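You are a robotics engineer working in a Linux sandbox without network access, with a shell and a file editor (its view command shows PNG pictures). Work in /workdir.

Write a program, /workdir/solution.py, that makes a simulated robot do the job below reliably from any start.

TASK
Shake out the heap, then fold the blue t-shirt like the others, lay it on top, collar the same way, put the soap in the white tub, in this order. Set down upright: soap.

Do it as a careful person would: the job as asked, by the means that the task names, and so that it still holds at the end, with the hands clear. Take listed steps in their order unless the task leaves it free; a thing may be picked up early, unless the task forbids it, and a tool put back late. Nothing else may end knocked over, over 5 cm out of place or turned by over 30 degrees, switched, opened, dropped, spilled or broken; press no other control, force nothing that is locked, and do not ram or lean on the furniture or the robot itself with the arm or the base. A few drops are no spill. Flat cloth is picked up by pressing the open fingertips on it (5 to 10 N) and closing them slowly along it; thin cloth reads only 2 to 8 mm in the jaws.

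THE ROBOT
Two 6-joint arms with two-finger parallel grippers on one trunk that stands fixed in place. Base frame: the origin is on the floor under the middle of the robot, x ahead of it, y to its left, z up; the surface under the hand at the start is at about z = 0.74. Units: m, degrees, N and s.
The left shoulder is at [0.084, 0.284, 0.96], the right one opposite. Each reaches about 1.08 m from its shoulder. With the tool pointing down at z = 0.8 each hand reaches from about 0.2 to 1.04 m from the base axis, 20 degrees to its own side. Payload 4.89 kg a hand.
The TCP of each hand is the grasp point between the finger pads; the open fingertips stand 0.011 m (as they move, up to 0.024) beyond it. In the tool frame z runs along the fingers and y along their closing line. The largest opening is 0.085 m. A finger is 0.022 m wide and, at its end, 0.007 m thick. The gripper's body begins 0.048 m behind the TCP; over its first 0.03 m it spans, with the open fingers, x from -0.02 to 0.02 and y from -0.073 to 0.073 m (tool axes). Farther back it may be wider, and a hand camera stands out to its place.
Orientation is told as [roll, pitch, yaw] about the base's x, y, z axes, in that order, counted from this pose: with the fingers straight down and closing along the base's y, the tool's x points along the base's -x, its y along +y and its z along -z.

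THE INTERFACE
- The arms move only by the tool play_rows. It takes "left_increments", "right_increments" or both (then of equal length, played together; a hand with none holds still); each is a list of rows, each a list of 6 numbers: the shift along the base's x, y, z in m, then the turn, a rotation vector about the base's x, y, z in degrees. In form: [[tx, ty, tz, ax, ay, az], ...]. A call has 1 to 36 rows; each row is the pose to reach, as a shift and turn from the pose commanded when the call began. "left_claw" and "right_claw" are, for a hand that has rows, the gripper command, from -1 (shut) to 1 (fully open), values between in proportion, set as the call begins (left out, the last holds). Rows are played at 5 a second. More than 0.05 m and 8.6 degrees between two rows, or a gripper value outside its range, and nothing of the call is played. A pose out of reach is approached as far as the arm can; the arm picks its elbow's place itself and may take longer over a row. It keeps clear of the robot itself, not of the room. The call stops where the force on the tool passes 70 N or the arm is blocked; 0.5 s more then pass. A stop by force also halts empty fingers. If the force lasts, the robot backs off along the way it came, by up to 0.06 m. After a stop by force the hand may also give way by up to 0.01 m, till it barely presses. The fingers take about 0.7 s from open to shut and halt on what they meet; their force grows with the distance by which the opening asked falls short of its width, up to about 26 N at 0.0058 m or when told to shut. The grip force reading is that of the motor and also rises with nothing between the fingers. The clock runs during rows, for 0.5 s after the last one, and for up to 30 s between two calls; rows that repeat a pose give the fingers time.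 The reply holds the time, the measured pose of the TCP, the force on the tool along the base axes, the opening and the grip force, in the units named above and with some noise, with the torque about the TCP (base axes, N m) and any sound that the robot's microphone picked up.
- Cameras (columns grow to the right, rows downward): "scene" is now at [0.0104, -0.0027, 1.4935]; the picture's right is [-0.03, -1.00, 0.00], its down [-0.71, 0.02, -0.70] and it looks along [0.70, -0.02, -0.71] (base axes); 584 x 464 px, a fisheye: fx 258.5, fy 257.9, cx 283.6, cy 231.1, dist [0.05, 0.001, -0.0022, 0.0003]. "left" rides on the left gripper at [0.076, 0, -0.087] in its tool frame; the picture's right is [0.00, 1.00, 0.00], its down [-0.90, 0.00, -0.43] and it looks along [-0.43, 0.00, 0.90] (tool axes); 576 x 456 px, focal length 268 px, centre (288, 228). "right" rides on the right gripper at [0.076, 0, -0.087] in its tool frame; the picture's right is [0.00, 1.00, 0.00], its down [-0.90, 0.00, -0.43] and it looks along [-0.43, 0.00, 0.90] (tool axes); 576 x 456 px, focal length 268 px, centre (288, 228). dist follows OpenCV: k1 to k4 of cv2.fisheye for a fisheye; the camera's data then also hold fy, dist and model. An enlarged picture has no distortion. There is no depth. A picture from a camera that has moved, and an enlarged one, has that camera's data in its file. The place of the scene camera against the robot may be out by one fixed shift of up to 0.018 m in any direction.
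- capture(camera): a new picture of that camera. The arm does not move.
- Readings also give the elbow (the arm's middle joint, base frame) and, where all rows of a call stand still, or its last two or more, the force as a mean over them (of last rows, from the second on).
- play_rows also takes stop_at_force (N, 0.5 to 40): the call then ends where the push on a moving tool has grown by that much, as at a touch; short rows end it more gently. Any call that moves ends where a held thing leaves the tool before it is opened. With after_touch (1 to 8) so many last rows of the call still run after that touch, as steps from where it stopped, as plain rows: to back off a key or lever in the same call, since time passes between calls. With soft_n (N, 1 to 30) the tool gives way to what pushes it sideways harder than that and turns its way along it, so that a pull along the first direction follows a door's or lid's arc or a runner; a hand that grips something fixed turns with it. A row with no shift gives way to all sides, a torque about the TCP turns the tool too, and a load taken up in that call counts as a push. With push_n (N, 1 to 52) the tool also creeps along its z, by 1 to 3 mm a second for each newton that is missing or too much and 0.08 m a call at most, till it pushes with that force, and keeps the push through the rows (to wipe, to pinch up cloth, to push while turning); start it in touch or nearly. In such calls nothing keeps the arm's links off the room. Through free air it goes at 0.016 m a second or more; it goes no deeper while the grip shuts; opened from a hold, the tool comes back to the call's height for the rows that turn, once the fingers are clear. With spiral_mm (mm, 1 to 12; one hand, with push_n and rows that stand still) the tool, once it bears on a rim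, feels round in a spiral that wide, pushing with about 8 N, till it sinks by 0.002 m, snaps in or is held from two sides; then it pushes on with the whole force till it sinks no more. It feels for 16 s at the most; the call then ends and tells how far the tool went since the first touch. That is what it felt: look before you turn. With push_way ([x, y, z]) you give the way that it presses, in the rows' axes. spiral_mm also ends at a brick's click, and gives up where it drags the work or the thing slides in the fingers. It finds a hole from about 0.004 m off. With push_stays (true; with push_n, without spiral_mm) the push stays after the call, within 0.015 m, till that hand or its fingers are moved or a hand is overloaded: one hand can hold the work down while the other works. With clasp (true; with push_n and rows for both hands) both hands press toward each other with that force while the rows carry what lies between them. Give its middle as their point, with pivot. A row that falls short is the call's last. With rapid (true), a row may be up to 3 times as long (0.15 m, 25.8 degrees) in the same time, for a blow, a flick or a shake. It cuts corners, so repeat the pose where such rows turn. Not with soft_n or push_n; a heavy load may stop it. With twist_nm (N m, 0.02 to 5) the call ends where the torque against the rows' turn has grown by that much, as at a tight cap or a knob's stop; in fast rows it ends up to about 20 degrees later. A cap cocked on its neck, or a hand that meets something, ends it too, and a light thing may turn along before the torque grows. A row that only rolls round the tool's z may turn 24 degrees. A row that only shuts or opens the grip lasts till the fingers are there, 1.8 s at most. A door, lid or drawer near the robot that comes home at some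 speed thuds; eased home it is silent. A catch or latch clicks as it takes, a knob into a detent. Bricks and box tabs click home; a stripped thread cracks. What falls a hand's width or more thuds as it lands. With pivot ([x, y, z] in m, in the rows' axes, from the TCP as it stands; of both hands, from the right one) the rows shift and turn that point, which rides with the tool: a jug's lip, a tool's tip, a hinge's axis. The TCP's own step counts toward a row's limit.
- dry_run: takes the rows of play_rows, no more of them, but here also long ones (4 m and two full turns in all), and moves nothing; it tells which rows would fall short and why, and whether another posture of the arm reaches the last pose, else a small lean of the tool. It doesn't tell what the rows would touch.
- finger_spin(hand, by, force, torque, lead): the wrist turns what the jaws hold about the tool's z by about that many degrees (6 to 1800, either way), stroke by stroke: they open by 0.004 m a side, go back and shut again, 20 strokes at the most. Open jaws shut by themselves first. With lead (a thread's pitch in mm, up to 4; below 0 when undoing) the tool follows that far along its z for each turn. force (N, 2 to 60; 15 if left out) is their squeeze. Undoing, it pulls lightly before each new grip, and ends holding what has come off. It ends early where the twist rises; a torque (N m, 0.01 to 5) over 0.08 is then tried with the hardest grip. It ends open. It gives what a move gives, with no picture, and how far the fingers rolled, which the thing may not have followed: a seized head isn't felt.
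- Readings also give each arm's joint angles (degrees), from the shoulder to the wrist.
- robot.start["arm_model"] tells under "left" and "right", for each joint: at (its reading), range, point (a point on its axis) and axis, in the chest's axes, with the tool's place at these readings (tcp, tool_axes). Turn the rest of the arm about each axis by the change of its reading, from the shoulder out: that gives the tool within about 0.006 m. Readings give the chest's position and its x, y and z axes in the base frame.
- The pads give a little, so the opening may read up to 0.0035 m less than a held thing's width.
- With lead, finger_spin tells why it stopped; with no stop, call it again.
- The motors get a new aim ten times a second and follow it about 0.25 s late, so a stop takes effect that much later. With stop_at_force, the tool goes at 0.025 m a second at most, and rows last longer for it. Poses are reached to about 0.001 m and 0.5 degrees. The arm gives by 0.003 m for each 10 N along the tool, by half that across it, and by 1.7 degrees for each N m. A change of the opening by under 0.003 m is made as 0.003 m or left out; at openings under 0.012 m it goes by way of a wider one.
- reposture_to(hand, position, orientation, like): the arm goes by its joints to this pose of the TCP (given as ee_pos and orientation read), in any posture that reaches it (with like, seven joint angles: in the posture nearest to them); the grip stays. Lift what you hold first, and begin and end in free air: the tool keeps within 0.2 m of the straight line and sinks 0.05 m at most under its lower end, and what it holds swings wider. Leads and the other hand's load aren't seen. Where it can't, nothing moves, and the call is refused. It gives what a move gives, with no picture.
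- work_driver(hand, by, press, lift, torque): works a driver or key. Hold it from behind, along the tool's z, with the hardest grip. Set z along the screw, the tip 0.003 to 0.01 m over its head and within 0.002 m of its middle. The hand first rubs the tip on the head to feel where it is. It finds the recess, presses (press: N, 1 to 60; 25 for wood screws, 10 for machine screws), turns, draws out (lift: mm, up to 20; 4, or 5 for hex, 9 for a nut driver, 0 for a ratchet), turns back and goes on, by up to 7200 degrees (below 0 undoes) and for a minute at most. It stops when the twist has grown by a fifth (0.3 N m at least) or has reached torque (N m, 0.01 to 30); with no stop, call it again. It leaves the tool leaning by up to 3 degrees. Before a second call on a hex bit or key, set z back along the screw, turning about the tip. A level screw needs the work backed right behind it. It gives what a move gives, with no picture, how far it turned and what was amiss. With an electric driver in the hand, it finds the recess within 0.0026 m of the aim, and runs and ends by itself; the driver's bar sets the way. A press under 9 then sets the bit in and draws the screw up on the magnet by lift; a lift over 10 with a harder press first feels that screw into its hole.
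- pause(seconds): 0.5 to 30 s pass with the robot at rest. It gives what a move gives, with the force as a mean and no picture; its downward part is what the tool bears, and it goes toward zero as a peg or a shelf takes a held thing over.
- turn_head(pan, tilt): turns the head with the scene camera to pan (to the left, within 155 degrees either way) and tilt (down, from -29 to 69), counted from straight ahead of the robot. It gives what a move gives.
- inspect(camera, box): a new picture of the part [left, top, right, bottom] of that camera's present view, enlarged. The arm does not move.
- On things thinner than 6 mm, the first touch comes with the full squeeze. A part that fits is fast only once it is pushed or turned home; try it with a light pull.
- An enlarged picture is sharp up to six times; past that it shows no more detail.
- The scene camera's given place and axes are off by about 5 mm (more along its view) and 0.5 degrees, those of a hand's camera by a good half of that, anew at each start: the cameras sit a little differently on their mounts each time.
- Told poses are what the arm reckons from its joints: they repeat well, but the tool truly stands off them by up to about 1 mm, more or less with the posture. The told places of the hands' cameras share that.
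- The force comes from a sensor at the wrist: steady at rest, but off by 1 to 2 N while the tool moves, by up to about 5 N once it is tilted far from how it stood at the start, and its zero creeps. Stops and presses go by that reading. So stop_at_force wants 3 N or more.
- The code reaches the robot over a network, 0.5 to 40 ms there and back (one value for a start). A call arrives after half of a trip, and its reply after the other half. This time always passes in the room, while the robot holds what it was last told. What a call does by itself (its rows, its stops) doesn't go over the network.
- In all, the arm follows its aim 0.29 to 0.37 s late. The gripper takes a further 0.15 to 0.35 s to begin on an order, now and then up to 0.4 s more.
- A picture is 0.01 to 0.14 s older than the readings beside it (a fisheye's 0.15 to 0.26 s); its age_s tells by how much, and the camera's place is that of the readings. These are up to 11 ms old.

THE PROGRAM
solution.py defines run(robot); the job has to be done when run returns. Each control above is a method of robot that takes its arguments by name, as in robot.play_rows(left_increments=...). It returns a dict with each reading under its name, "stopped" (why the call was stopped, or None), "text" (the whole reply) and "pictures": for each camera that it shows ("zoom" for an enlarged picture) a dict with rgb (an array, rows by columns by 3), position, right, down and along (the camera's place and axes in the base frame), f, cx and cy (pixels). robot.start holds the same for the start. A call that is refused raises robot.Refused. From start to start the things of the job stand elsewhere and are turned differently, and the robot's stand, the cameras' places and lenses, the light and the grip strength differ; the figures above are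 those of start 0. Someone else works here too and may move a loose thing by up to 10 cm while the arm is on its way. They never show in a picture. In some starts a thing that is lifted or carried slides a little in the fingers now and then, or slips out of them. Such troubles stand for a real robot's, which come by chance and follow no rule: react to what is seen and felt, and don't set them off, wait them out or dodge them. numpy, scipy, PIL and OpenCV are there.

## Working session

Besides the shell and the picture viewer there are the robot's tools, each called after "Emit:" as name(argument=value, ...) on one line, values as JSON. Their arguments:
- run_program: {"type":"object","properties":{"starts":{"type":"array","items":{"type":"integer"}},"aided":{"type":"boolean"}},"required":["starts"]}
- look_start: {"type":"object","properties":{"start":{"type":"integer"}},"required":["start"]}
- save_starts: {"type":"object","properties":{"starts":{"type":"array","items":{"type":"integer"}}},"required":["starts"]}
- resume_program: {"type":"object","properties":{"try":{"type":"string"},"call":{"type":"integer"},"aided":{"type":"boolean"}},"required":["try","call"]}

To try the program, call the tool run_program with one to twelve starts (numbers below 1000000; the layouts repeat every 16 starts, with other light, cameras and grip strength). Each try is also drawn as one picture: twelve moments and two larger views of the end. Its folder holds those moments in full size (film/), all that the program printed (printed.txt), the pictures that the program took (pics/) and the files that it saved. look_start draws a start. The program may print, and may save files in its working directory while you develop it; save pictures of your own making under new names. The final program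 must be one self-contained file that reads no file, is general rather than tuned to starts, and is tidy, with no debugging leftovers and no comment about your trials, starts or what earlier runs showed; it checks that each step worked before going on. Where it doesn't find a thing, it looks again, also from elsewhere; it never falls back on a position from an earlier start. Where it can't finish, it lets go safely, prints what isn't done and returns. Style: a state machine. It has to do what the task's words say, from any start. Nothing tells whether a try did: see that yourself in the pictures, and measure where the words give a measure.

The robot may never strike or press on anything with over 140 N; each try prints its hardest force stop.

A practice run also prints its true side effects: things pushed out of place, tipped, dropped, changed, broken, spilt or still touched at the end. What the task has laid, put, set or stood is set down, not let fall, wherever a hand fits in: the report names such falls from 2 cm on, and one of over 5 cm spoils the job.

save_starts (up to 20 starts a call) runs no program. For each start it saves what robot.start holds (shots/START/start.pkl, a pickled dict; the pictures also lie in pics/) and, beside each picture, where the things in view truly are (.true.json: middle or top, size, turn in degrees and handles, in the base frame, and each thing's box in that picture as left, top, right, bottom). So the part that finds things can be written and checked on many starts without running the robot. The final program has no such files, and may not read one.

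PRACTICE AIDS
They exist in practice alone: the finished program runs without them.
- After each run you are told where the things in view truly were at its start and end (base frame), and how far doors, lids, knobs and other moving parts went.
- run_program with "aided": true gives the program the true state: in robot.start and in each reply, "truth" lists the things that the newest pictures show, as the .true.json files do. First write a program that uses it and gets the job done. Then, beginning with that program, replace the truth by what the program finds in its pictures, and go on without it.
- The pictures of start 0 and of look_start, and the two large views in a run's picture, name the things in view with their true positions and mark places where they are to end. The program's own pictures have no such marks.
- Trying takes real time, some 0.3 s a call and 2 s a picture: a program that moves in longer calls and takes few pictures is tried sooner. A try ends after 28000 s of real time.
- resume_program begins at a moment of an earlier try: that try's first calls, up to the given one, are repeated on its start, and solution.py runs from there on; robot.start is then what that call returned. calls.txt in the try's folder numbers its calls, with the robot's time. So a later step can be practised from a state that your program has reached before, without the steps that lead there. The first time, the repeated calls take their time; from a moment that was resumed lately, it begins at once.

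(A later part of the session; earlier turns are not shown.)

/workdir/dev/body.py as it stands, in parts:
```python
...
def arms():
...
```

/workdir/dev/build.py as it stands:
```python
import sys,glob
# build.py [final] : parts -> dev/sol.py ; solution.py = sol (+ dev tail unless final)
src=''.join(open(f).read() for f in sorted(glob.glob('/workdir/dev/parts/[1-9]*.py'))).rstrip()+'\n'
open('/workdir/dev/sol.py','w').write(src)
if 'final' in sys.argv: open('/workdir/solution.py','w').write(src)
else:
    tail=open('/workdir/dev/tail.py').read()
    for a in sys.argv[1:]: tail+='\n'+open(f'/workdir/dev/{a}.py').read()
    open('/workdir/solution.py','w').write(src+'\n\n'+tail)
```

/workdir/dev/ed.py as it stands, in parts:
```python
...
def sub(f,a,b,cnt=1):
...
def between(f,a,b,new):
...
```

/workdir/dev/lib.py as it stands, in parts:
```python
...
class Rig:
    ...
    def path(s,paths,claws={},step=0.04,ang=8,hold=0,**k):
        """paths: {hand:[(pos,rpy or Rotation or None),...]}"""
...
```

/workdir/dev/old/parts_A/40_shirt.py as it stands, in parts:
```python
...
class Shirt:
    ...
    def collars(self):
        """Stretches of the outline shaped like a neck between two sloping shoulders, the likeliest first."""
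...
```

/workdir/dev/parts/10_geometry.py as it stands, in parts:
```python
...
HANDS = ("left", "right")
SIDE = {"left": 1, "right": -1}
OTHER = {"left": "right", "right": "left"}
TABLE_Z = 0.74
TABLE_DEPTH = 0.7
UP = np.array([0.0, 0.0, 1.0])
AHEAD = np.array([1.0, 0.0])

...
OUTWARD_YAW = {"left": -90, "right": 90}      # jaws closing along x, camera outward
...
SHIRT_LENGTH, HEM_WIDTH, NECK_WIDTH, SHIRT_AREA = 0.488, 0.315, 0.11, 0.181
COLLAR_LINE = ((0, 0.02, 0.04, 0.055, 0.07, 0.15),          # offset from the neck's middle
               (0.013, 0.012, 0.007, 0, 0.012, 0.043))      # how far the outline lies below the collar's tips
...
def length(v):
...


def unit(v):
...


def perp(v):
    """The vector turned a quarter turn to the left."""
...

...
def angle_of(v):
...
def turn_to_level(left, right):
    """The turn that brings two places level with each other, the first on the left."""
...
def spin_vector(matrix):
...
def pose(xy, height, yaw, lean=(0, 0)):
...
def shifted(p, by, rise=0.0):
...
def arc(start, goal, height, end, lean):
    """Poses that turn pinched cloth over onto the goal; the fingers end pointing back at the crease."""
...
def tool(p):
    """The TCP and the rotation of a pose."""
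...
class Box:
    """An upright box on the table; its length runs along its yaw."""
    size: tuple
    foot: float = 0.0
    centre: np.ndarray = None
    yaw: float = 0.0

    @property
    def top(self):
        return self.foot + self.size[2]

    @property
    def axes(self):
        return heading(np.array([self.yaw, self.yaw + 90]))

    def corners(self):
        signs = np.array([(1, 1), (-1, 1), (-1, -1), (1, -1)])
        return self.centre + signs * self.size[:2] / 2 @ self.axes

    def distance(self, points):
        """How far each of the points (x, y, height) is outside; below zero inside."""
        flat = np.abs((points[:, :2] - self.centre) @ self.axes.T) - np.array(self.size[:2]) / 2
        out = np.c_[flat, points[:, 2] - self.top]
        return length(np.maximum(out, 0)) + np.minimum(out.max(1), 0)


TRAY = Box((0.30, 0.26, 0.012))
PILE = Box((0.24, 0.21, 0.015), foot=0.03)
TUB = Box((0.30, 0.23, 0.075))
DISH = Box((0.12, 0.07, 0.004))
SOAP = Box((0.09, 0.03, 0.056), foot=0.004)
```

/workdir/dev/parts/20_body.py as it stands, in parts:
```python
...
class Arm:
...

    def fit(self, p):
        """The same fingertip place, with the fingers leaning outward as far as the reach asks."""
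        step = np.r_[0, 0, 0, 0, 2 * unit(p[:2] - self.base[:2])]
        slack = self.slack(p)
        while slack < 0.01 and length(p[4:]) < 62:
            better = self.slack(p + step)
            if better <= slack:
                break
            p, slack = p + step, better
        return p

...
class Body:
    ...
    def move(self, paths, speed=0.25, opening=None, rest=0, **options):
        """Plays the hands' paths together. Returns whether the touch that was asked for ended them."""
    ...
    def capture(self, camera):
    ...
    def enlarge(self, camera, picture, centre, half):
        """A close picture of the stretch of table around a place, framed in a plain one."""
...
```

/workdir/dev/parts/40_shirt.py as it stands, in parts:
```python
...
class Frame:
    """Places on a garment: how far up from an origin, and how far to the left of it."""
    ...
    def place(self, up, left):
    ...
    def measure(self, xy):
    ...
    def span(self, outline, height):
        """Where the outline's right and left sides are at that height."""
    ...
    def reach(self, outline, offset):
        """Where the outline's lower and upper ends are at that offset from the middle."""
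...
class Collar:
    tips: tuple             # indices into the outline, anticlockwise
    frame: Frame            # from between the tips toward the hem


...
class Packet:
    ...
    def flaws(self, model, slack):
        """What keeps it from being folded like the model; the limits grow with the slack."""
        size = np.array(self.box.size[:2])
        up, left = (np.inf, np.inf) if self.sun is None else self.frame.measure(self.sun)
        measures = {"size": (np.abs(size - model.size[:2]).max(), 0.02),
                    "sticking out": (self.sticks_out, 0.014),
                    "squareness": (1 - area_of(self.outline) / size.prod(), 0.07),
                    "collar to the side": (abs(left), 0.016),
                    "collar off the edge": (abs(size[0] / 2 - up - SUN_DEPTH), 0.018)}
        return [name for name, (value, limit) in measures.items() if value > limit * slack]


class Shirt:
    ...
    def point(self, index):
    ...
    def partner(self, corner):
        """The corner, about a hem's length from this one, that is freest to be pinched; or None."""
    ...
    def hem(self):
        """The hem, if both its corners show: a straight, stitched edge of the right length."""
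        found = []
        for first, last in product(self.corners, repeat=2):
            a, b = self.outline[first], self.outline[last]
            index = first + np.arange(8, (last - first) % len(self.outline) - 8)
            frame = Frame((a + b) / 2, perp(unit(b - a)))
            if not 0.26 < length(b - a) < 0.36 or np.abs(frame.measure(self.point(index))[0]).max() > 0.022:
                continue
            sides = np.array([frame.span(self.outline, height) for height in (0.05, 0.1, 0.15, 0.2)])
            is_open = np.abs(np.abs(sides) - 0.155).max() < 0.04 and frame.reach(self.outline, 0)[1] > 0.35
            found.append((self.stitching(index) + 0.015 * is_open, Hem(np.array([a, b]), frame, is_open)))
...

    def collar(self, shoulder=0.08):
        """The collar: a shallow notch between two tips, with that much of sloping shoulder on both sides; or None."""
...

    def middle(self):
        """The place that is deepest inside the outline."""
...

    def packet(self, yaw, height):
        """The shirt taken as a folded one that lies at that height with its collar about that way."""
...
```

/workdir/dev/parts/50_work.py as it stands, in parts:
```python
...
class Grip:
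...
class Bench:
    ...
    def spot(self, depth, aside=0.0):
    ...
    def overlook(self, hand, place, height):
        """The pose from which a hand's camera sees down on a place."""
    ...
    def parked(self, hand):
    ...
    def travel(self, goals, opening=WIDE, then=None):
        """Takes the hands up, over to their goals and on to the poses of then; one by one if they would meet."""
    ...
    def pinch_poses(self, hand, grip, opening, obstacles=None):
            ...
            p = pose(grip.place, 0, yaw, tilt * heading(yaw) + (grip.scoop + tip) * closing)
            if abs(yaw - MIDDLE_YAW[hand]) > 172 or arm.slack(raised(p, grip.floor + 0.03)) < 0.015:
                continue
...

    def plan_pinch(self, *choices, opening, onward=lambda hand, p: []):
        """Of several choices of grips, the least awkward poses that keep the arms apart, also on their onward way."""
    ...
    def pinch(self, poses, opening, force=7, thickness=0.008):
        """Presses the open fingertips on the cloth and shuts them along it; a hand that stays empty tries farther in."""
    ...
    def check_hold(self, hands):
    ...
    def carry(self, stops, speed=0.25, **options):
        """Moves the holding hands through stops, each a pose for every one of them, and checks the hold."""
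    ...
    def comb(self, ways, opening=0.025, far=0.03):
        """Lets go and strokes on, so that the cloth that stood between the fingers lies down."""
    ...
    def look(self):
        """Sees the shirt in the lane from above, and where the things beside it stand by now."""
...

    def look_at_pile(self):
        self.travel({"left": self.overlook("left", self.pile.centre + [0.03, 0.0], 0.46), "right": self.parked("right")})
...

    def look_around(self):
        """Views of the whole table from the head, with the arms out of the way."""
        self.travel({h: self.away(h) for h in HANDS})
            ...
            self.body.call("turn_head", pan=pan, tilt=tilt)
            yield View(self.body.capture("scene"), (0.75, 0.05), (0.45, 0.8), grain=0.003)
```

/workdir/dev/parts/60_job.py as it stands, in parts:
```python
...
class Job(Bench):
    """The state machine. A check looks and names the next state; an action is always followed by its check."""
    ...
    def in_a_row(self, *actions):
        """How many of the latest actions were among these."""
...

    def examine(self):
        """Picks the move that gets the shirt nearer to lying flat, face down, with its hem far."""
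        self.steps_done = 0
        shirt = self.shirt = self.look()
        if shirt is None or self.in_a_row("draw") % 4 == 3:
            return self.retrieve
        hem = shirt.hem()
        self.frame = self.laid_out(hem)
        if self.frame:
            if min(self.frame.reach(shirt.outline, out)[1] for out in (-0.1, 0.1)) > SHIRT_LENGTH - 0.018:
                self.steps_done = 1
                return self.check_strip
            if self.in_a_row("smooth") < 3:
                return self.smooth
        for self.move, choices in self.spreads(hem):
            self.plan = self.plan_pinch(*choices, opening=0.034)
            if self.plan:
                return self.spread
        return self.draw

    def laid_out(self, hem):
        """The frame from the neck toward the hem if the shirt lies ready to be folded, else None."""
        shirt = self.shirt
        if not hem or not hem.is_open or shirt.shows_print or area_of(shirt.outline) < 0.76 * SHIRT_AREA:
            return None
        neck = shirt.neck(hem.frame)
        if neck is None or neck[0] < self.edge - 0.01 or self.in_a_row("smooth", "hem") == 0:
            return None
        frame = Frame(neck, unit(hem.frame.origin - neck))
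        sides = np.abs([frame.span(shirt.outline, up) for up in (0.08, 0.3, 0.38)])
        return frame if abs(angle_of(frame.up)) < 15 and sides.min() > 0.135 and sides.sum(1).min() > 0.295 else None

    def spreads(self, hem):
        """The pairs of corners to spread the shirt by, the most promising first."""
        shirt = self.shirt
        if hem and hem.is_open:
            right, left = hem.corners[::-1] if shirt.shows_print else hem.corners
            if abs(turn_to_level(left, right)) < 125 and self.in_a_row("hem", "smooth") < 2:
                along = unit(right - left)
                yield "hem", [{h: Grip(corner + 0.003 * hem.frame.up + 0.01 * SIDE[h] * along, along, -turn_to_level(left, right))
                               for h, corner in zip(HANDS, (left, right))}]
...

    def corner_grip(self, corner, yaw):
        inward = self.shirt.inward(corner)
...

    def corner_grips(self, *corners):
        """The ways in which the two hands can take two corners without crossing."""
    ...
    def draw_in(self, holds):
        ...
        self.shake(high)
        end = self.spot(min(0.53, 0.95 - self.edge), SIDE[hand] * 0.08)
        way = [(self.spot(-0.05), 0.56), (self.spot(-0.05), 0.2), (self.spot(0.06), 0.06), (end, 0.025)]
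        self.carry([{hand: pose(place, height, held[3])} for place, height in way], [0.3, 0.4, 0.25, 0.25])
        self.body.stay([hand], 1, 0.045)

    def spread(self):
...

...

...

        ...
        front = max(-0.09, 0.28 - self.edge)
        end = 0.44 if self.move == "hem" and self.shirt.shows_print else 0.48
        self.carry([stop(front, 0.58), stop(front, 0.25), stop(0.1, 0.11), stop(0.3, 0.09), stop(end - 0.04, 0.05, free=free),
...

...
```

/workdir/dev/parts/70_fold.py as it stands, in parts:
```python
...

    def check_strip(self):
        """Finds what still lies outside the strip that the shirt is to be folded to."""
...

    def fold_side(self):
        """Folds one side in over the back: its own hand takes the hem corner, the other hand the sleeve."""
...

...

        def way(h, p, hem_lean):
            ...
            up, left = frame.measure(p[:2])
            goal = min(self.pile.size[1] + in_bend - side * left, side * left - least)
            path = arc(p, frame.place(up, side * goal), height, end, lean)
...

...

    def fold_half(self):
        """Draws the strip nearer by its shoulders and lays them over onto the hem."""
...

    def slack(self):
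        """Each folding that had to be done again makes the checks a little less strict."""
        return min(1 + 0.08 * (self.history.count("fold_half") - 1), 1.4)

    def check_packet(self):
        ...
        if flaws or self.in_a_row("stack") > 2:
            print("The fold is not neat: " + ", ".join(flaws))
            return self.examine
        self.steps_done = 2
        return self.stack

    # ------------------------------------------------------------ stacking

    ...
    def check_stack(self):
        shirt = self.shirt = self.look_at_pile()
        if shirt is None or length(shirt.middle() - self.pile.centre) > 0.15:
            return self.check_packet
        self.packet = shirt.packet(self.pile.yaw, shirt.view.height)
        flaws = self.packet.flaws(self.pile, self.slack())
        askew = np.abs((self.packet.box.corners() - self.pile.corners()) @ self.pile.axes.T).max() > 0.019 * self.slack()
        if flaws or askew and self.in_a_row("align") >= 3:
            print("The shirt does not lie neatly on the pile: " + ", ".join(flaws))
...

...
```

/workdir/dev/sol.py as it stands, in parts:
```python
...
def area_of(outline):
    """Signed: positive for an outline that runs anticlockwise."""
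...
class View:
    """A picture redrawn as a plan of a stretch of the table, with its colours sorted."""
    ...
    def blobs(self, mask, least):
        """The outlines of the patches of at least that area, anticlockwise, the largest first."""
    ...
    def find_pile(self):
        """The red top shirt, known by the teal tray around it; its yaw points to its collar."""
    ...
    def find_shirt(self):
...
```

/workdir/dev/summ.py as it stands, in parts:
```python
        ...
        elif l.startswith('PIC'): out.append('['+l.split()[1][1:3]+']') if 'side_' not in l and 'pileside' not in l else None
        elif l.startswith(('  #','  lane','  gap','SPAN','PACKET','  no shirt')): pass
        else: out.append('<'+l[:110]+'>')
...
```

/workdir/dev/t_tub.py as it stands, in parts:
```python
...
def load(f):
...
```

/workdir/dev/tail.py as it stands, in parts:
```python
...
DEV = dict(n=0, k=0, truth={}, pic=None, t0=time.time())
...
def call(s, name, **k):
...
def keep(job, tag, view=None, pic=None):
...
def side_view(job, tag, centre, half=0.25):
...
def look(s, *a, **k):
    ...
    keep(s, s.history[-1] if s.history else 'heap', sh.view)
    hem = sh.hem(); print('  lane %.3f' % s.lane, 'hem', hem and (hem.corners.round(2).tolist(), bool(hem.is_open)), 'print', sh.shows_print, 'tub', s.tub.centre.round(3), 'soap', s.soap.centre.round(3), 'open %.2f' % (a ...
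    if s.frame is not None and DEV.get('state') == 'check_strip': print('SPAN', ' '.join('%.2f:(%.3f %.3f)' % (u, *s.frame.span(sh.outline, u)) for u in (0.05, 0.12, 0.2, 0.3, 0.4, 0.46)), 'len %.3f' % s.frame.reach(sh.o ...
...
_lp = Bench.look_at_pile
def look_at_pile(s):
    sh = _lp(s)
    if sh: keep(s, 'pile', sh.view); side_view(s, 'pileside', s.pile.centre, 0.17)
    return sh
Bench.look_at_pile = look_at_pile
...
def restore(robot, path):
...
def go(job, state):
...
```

View /workdir/dev/v/a.png

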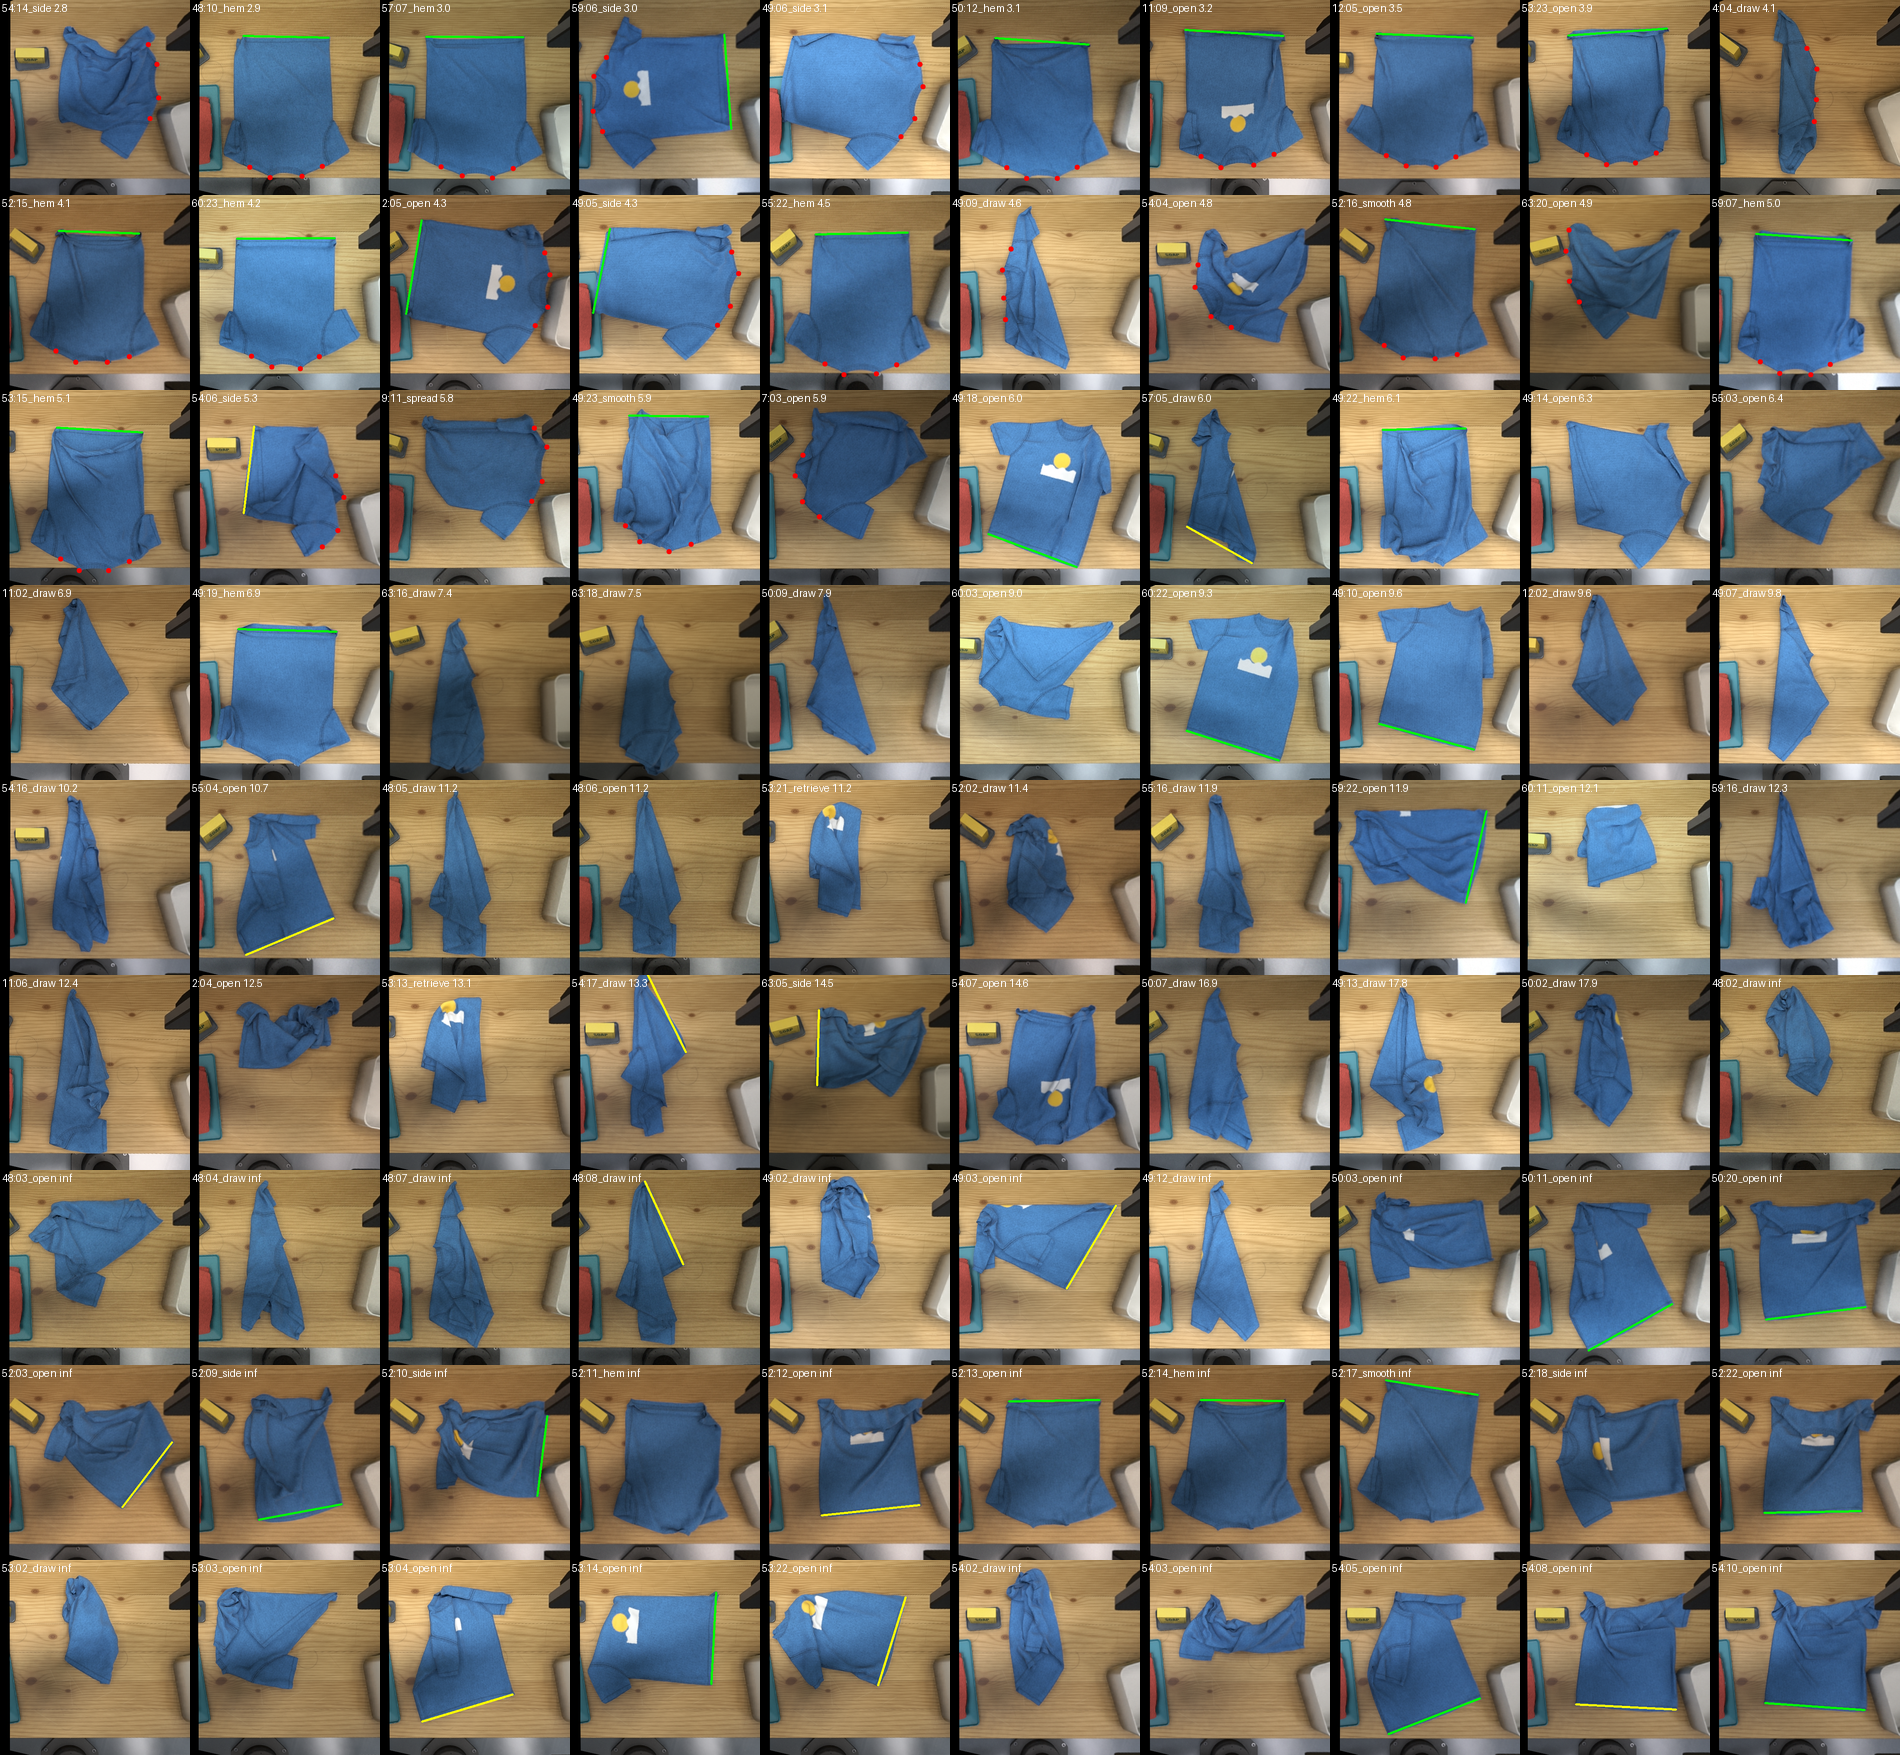

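```bash
cd /workdir; python3 - <<'E'
import sys; sys.path.insert(0,'/workdir/dev')
from ed import *
between('40_shirt.py','    def collar(self','    def middle(self):','''    def collars(self, shoulder):
        """Shallow notches between two tips, with that much of sloping shoulder on both sides; the best first."""
        found, beyond = [], round(shoulder / self.STEP)
        for first, last in product(self.corners, repeat=2):
            last += len(self.outline) * (last < first)
            a, b = self.point(first), self.point(last)
            if abs(length(b - a) - NECK_WIDTH) > 0.02 or (last - first) * self.STEP > 1.3 * NECK_WIDTH:
                continue
            frame = Frame((a + b) / 2, perp(unit(b - a)))
            depth, aside = frame.measure(self.point(np.arange(first - beyond, last + beyond + 1)))
            misfit = np.abs(depth - np.interp(np.abs(aside), *COLLAR_LINE)).mean()
            if depth[len(depth) // 2] > 0.002 and misfit < 0.007:
                found.append((misfit, Collar(np.array([first, last]), frame)))
        return [collar for _, collar in sorted(found, key=lambda f: f[0])]

''')
sub('40_shirt.py','    tips: tuple             # indices','    tips: np.ndarray        # indices')
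sub('40_shirt.py','''np.abs(np.abs(sides) - 0.155).max() < 0.04 and frame.reach(self.outline, 0)[1] > 0.35''','''np.abs(np.abs(sides) - HEM_WIDTH / 2).max() < 0.04 and frame.reach(self.outline, 0)[1] > 0.3''')
sub('40_shirt.py','''"size": (np.abs(size - model.size[:2]).max(), 0.02)''','''"size": (np.abs(size - 0.003 - model.size[:2]).max(), 0.02)''')
sub('40_shirt.py','''"collar to the side": (abs(left), 0.016)''','''"collar to the side": (abs(left), 0.017)''')
sub('50_work.py','> 172 or','> 155 or')
sub('50_work.py','''        """Views of the whole table from the head, with the arms out of the way."""''','''        """Views of the whole table: from the head with the arms out of the way, then from above each half."""''')
sub('50_work.py','''            yield View(self.body.capture("scene"), (0.75, 0.05), (0.45, 0.8), grain=0.003)
''','''            yield View(self.body.capture("scene"), *TABLE_PLAN, grain=0.003)
        self.travel({h: self.overlook(h, np.array([0.62, SIDE[h] * 0.35]), 0.5) for h in HANDS})
        for hand in HANDS:
            yield View(self.body.capture(hand), *TABLE_PLAN, grain=0.003)
''')
sub('10_geometry.py','''TABLE_DEPTH = 0.7
''','''TABLE_DEPTH = 0.7
TABLE_PLAN = ((0.75, 0.05), (0.45, 0.8))      # middle and half size of the area that the table can stand in
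''')
between('50_work.py','    def look_at_pile(self):','    def look_around','''    def look_at_pile(self, height):
        self.travel({"left": self.overlook("left", self.pile.centre + [0.03, 0.0], 0.46), "right": self.parked("right")})
        close = self.body.enlarge("left", self.body.capture("left"), self.pile.centre, (0.22, 0.22))
        return View(close, self.pile.centre, (0.25, 0.25), height, 0.001)

''')
between('60_job.py','    def examine(self):','    def corner_grip(self','''    def examine(self):
        """Picks the move that gets the shirt nearer to lying flat, face down, with its hem far."""
        self.steps_done = 0
        shirt = self.shirt = self.look()
        if shirt is None:
            return self.retrieve
        collar, hem = next(iter(shirt.collars(shoulder=0.08)), None), shirt.hem()
        self.frame = self.laid_out(collar, hem)
        if self.frame:
            rolled = SHIRT_LENGTH - min(self.frame.reach(shirt.outline, out)[1] for out in (-0.1, 0.1))
            if rolled < 0.018 + 0.004 * self.in_a_row("smooth"):
                self.steps_done = 1
                return self.check_strip
            if self.in_a_row("smooth") < 2:
                return self.smooth
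        for self.move, choices in self.spreads(collar, hem):
            self.plan = self.plan_pinch(*choices, opening=0.034)
            if self.plan:
                return self.spread
        return self.retrieve if self.in_a_row("draw") % 5 == 4 else self.draw

    def laid_out(self, collar, hem):
        """The frame from the neck toward the hem if the shirt lies ready to be folded, else None."""
        shirt = self.shirt
        if not (collar and hem and hem.is_open and self.in_a_row("smooth", "hem")) or shirt.shows_print:
            return None
        neck = collar.frame.origin
        frame = Frame(neck, unit(hem.frame.origin - neck))
        sides = np.abs([frame.span(shirt.outline, up) for up in (0.08, 0.3, 0.38)])
        whole = area_of(shirt.outline) > 0.76 * SHIRT_AREA and sides.min() > 0.135 and sides.sum(1).min() > 0.295
        straight = abs(angle_of(frame.up)) < 15 and abs(frame.left @ hem.frame.up) < 0.14
        return frame if whole and straight and neck[0] > self.edge - 0.012 else None

    def spreads(self, collar, hem):
        """The pairs of places to spread the shirt by, the most promising first."""
        shirt = self.shirt
        if not self.history or self.in_a_row("hem", "shoulders", "side", "open", "smooth") >= 12:
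            return
        trailing = hem and hem.frame.up[0] > -0.5
        flat = trailing and hem.is_open
        if flat and (not collar or length(collar.frame.origin - hem.frame.origin) > SHIRT_LENGTH - 0.035):
            yield "hem", self.edge_grips(hem.corners + 0.003 * hem.frame.up + 0.01 * np.outer((-1, 1), hem.frame.left), False)
        for beyond in (0.08, 0.13) if collar else ():
            index = collar.tips + np.array([-1, 1]) * round(beyond / shirt.STEP)
            yield "shoulders", self.edge_grips(shirt.point(index) + 0.008 * collar.frame.up, True)
        if collar or flat:
            down = collar.frame.up if collar else -hem.frame.up
            pairs = [(shirt.end(unit(down + 0.8 * out)), shirt.end(unit(out - 0.4 * down))) for out in (perp(down), -perp(down))]
            yield "side", [grips for pair in pairs if length(pair[0] - pair[1]) > 0.2 for grips in self.corner_grips(*pair)]
        if self.in_a_row("open") >= 3:
            return
        if trailing:
            yield "open", self.corner_grips(*hem.corners)
        tip = shirt.end(AHEAD)
        pair = (tip, shirt.partner(tip)) if self.in_a_row("draw", "retrieve") else [shirt.end(unit([-1, y])) for y in (0.8, -0.8)]
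        if pair[1] is not None and length(pair[0] - pair[1]) > 0.17:
            yield "open", self.corner_grips(*pair)

    def edge_grips(self, places, at_neck):
        """The left hand takes the wearer's right side, unless that crosses the arms. The places run anticlockwise."""
        left, right = places[::-1] if at_neck == self.shirt.shows_print else places
        turn = turn_to_level(left, right)
        return [{h: Grip(place, unit(right - left), -turn) for h, place in zip(HANDS, (left, right))}] if abs(turn) < 125 else []

''')
sub('60_job.py','''        end = self.spot(min(0.53, 0.95 - self.edge), SIDE[hand] * 0.08)
        way = [(self.spot(-0.05), 0.56), (self.spot(-0.05), 0.2), (self.spot(0.06), 0.06), (end, 0.025)]
        self.carry([{hand: pose(place, height, held[3])} for place, height in way], [0.3, 0.4, 0.25, 0.25])
''','''        far, end = (self.spot(min(0.56, x - self.edge), SIDE[hand] * aside) for x, aside in ((1.04, 0.03), (0.97, 0.08)))
        way = [(self.spot(-0.05), 0.56), (self.spot(-0.05), 0.2), (self.spot(0.06), 0.06), (far, 0.04), (end, 0.025)]
        self.carry([{hand: pose(place, height, held[3])} for place, height in way], [0.3, 0.4, 0.25, 0.25, 0.25])
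''')
sub('60_job.py','end = 0.44 if self.move','end = 0.455 if self.move')

between('70_fold.py','    def check_strip(self):','    def fold_side(self):','''    @property
    def strip_width(self):
        """A little less than the pile's width, for the folds ease out when the shirt is moved."""
        return self.pile.size[1] - 0.01

    def follow_strip(self):
        """Sees the shirt anew and sets the frame on its middle line. Returns whether it is still in place."""
        shirt = self.shirt = self.look()
        necks = [collar.frame.origin for collar in shirt.collars(shoulder=0.01)] if shirt else []
        neck = next((neck for neck in necks if length(neck - self.frame.origin) < 0.04), None)
        if neck is None:
            return False
        frame, half = Frame(neck, self.frame.up), self.strip_width / 2
        edges = np.array(frame.span(shirt.outline, 0.4))
        aside = np.mean(edges - np.sign(edges) * np.where(np.abs(edges) > half + 0.035, HEM_WIDTH / 2, half))
        self.frame = Frame(neck, unit(frame.place(0.4, aside) - neck))
        return True

    def check_strip(self):
        """Finds what still lies outside the strip that the shirt is to be folded to."""
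        folds = self.in_a_row("fold_side", "fold_half")
        if folds and not self.follow_strip() or folds > 5:
            return self.draw if self.shirt else self.retrieve
        outline, half = self.shirt.outline, self.strip_width / 2
        up, left = self.frame.measure(outline)
        for hand, edge in zip(HANDS, np.abs(self.frame.span(outline, 0.3))[::-1]):
            out = SIDE[hand] * left
            corner = np.where(up > 0.36, out + 0.5 * up, -1).argmax()
            sleeve = np.where(up < 0.3, out - 0.5 * np.maximum(0, up - 0.16), -1).argmax()
            ends = ((hand, corner, half + 0.035), (OTHER[hand], sleeve, min(half + 0.035, edge + 0.02)))
            self.plan = hand, {h: outline[k] for h, k, limit in ends if out[k] > limit}
            if self.plan[1]:
                return self.fold_side
        sides = np.abs([self.frame.span(outline, height) for height in (0.06, 0.15, 0.25, 0.35, 0.43)])
        if sides.min() < half - 0.03 or abs(np.median(sides.sum(1)) - 2 * half) > 0.025 * self.slack() \\
                or up.max() < SHIRT_LENGTH - 0.03:
            print("The sides are not folded evenly.")
            return self.draw
        return self.fold_half

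''')
sub('70_fold.py','goal = min(self.pile.size[1] + in_bend','goal = min(self.strip_width + in_bend')
between('70_fold.py','    def fold_half(self):','    def slack(self):','''    def see_hem(self, place):
        """The middle of the strip's far end as the head sees it near that place; or None."""
        body, half = self.body, (0.075, 0.17)
        view = View(body.enlarge("scene", body.capture("scene"), place, half), place, half, 0.012)
        for outline in view.blobs(view.blue, 0.004)[:1]:
            frame = Frame(place, self.frame.up)
            end = np.median([frame.reach(outline, out)[1] for out in (-0.05, -0.025, 0, 0.025, 0.05)])
            right, left = frame.span(outline, end - 0.025)
            if abs(left - right - self.strip_width) < 0.045:
                return frame.place(end, (right + left) / 2)
        return None

    def fold_half(self):
        """Draws the strip nearer by its shoulders and lays them over onto the hem, where that has come to lie."""
        body, outline, frame = self.body, self.shirt.outline, self.frame
        end = np.median([frame.reach(outline, out)[1] for out in (-0.05, -0.025, 0, 0.025, 0.05)])
        hem = frame.place(end, np.mean(frame.span(outline, end - 0.04)))
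        body.call("turn_head", pan=0, tilt=45)
        before = self.see_hem(hem)
        grips = {}
        for h, edge in zip(HANDS, frame.span(outline, 0.05)[::-1]):
            out = SIDE[h] * np.clip(abs(edge) - 0.022, 0.068, 0.082)
            grips[h] = Grip(frame.place(frame.reach(outline, out)[0] + 0.02, out), frame.up, OUTWARD_YAW[h], scoop=4, slew=15)
        held = self.pinch(self.plan_pinch(grips, opening=0.044), 0.044, thickness=0.012)
        drawn = -frame.up * min(frame.origin[0] - self.edge + 0.19, *(p[0] - body.arms[h].nearest(p[1]) for h, p in held.items()))
        self.carry([{h: shifted(p, share * drawn, 0.018) for h, p in held.items()} for share in (0.02, 1)], 0.15)
        after = self.see_hem(hem + drawn)
        hem = hem + (drawn - 0.01 * frame.up if before is None or after is None else after - before)
        aside = np.mean(frame.span(outline, 0.06)) / 2
        goals = {h: hem - frame.measure(p[:2])[0] * frame.up + (frame.measure(p[:2])[1] - aside) * frame.left
                 for h, p in held.items()}
        body.move({h: arc(body.pose(h), goal, 0.16, 0.022, 40) for h, goal in goals.items()}, 0.2)
        self.check_hold(HANDS)
        self.comb({h: frame.up for h in HANDS})

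''')
sub('70_fold.py','return min(1 + 0.08 * (self.history.count("fold_half") - 1), 1.4)','return float(np.clip(0.92 + 0.08 * self.history.count("fold_half"), 1, 1.3))')
sub('70_fold.py','''            print("The fold is not neat: " + ", ".join(flaws))
            return self.examine
        self.steps_done = 2
        return self.stack
''','''            print("The fold is not neat: " + ", ".join(flaws))
            return self.retrieve
        self.steps_done = 2
        self.pile = self.look_at_pile(PILE.foot).find_pile() or self.pile
        return self.stack
''')
sub('70_fold.py','''        shirt = self.shirt = self.look_at_pile()
''','''        view = self.look_at_pile(self.pile.top + 0.006)
        shirt = self.shirt = view.find_shirt()
''')
sub('70_fold.py','shirt.packet(self.pile.yaw, shirt.view.height)','shirt.packet(self.pile.yaw, view.height)')
sub('70_fold.py','''        if flaws or askew and''','''        if not askew and (view.red & (length(view.xy - self.pile.centre) < 0.19)).sum() * view.grain ** 2 > 0.006:
            flaws.append("the pile has moved")
        if flaws or askew and''')
sub('20_body.py','''    def fit(self, p):''','''    def nearest(self, y):
        """The least x at which the hand can work at table height without the arm meeting the body."""
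        return max(0.29, self.base[0] + np.sqrt(max(0.0, 0.29 ** 2 - (y - self.base[1]) ** 2)))

    def fit(self, p):''')
sub('/workdir/dev/tail.py','''def look_at_pile(s):
    sh = _lp(s)
    if sh: keep(s, 'pile', sh.view); side_view(s, 'pileside', s.pile.centre, 0.17)
    return sh''','''def look_at_pile(s, height):
    v = _lp(s, height)
    if DEV['state'] == 'check_stack': keep(s, 'pile', v); side_view(s, 'pileside', s.pile.centre, 0.17)
    else: b = v.find_pile(); print('  pile', s.pile.centre.round(3), b and (b.centre.round(3), np.round(b.size, 3), round(b.yaw, 1)))
    return v
_sh = Job.see_hem
def see_hem(s, place):
    r = _sh(s, place); print('  see_hem', place.round(3), r is not None and (r - place).round(3)); return r
Job.see_hem = see_hem''')
sub('/workdir/dev/tail.py',"""'print', sh.shows_print,""","""'collar', [c.frame.origin.round(2).tolist() for c in sh.collars(0.08)[:1]], 'print', sh.shows_print,""")
sub('/workdir/dev/summ.py',"'  no shirt'","'  no shirt','  pile','  see_hem'")
E
python3 dev/build.py; cat dev/dry4.py; python3 - <<'E'
import pickle
s=pickle.load(open('/workdir/shots/0/start.pkl','rb')); print(s['arm_model']['left']['point'][0])
E
```

```text
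"dry run of the folding steps on a synthetic shirt in every layout"
from dry2 import *
import cv2, io, contextlib
class V:
    height=0.05
    def lifted(s,o,h): return o
def poly(pts):
    pts=np.array(pts); out=[]
    for a,b in zip(pts,np.roll(pts,-1,0)): out+=list(np.linspace(a,b,int(np.linalg.norm(b-a)/0.002)+2)[:-1])
    return np.array(out)
FULL=[(0,0.058),(0.047,0.142),(0.09,0.215),(0.2,0.18),(0.21,0.157),(0.488,0.157)]; STRIP=[(0,0.058),(0.027,0.105),(0.488,0.105)]
def shirt(j,l,r):
    s=m.Shirt.__new__(m.Shirt); f=j.frame
    s.outline=poly([f.place(u,-v) for u,v in r]+[f.place(u,v) for u,v in l[::-1]]); s.view=V(); s.corners=np.array([],int)
    im=np.zeros((400,400),np.uint8); cv2.fillPoly(im,[np.round((s.outline+[0,0.5])/0.004).astype(np.int32)],1)
    s.points=np.argwhere(im)[:,::-1]*0.004-[0,0.5]; s.neck=lambda fr: f.origin; return s
def park(j): j.travel({'left':m.pose(j.spot(0.2,0.07),0.46,-90),'right':j.parked('right')})
if __name__=='__main__':
  verbose='-v' in sys.argv
  for n in [int(a) for a in sys.argv[1:] if a!='-v'] or range(16):
    j=job_for(n); j.frame=m.Frame(j.spot(0.03),m.heading(0.)); j.shirt=shirt(j,FULL,FULL); j.history=['hem']
    seq=[shirt(j,STRIP,FULL),shirt(j,STRIP,STRIP)]
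    j.look=lambda: (park(j),seq.pop(0))[1]
    buf=io.StringIO(); t=time.time()
    with contextlib.redirect_stdout(buf):
        try:
            park(j); j.smooth(); park(j)
            for k in range(3):
                st=j.check_strip(); st(); j.history.append(st.__name__)
            x=np.mean([j.body.pose(h)[0] for h in m.HANDS])-0.03; park(j)
            j.frame=m.Frame(np.array([x-0.235,j.lane]),m.heading(0.)); P=[(0,0.105),(0.235,0.105)]; j.shirt=shirt(j,P,P)
            j.packet=m.Packet(m.Box((0.235,0.21,0.015),centre=np.array([x-0.1175,j.lane]),yaw=0.0),j.shirt.outline,0,None); j.stack()
            for d in ((0.03,0),(-0.03,0),(0,0.03),(0,-0.03)):
                park(j); j.packet=m.Packet(m.replace(j.pile,centre=j.pile.centre+d),None,0,None); j.align()
        except m.Trouble as e: print('TROUBLE',e)
    L=buf.getvalue().split('\n'); print('== %d E%.2f lane %.2f pile'%(n,j.edge,j.lane),j.pile.centre.round(2),'cpu %.1f'%(time.time()-t))
    import re
    print(re.sub(r'  t\d+ real \d+ call \d+','','\n'.join(l[:130] for l in L if verbose or not l.startswith('  #'))).replace('\nSTATE ','|')[:9000 if verbose else 400])
[0.06, 0.42, 0.0]
```

```bash
cd /workdir; cat > dev/x8.py <<'E'
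def main(robot):
    job = restore(robot, '/workdir/runs/031_start60/v08_fold_side.pkl'); job.history = ['hem', 'fold_side', 'fold_side']; job.MOST_ACTIONS = 9
    body = job.body
    job.travel({h: pose((0.5, SIDE[h] * 0.35), 0.25, OUTWARD_YAW[h]) for h in HANDS})
    for h, ys in (('left', (0.0, 0.1, 0.15, 0.2, 0.25, 0.3, 0.35, 0.4)), ('right', (0.2, 0.1, 0.0, -0.1, -0.15, -0.2))):
        for y in ys:
            o, t = tool(body.pose(h)); xs = np.arange(0.45, 0.19, -0.01)
            rows = [np.r_[p - o, spin_vector(r @ t.T)].tolist() for p, r in (tool(pose((x, y), 0.018, OUTWARD_YAW[h], (4, 0))) for x in xs)]
            r = robot.dry_run(**{h + '_increments': rows}); print('DRY', h, y, r['text'][:260].replace('\n', ' | '))
    job.pile = replace(job.pile, size=(0.233, 0.2, 0.015))
    go(job, job.check_strip)
E
python3 dev/build.py x8
```

```text
(no output)
```

Emit:
resume_program(try="031_start60", call=99, aided=true)

```text
start 60: the program ran to its end; ended at 352 s after 102 calls; force stops 0; side effects: none; picture: runs/035_start60/film.png
truly, at the start (base frame, m): blue t-shirt middle [0.765, 0.13, 0.775], its own corners (two of the hem, then the upper outer ends) [[0.684, 0.135, 0.742], [0.76, 0.153, 0.741], [0.782, 0.032, 0.741], [0.704, 0.203, 0.743]], the middle of its top edge [0.856, 0.077, 0.741], 17% lying open; soap middle [0.901, 0.401, 0.772], turned 85.0 degrees; wash tub top [0.731, -0.302, 0.744], turned -83.0 degrees; folded red t-shirt middle [0.672, 0.564, 0.775], turned -84.0 degrees; folded white t-shirt middle [0.682, 0.571, 0.754], turned -86.0 degrees; t-shirt tray middle [0.676, 0.565, 0.746], turned -85.0 degrees; white tub middle [0.731, -0.302, 0.777], turned -83.0 degrees; small dish middle [0.901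, 0.401, 0.745], turned 90.0 degrees
truly, at the end (base frame, m): blue t-shirt middle [0.663, 0.575, 0.798], its own corners (two of the hem, then the upper outer ends) [[0.774, 0.606, 0.795], [0.781, 0.541, 0.793], [0.672, 0.522, 0.794], [0.632, 0.643, 0.795]], the middle of its top edge [0.785, 0.591, 0.791], 26% lying open; soap middle [0.726, -0.3, 0.772], turned 86.0 degrees; wash tub top [0.731, -0.302, 0.744], turned -83.0 degrees
```

```bash
cd /workdir; cut -c1-300 runs/033_start60/log.txt
```

```text
cut: runs/033_start60/log.txt: No such file or directory
```

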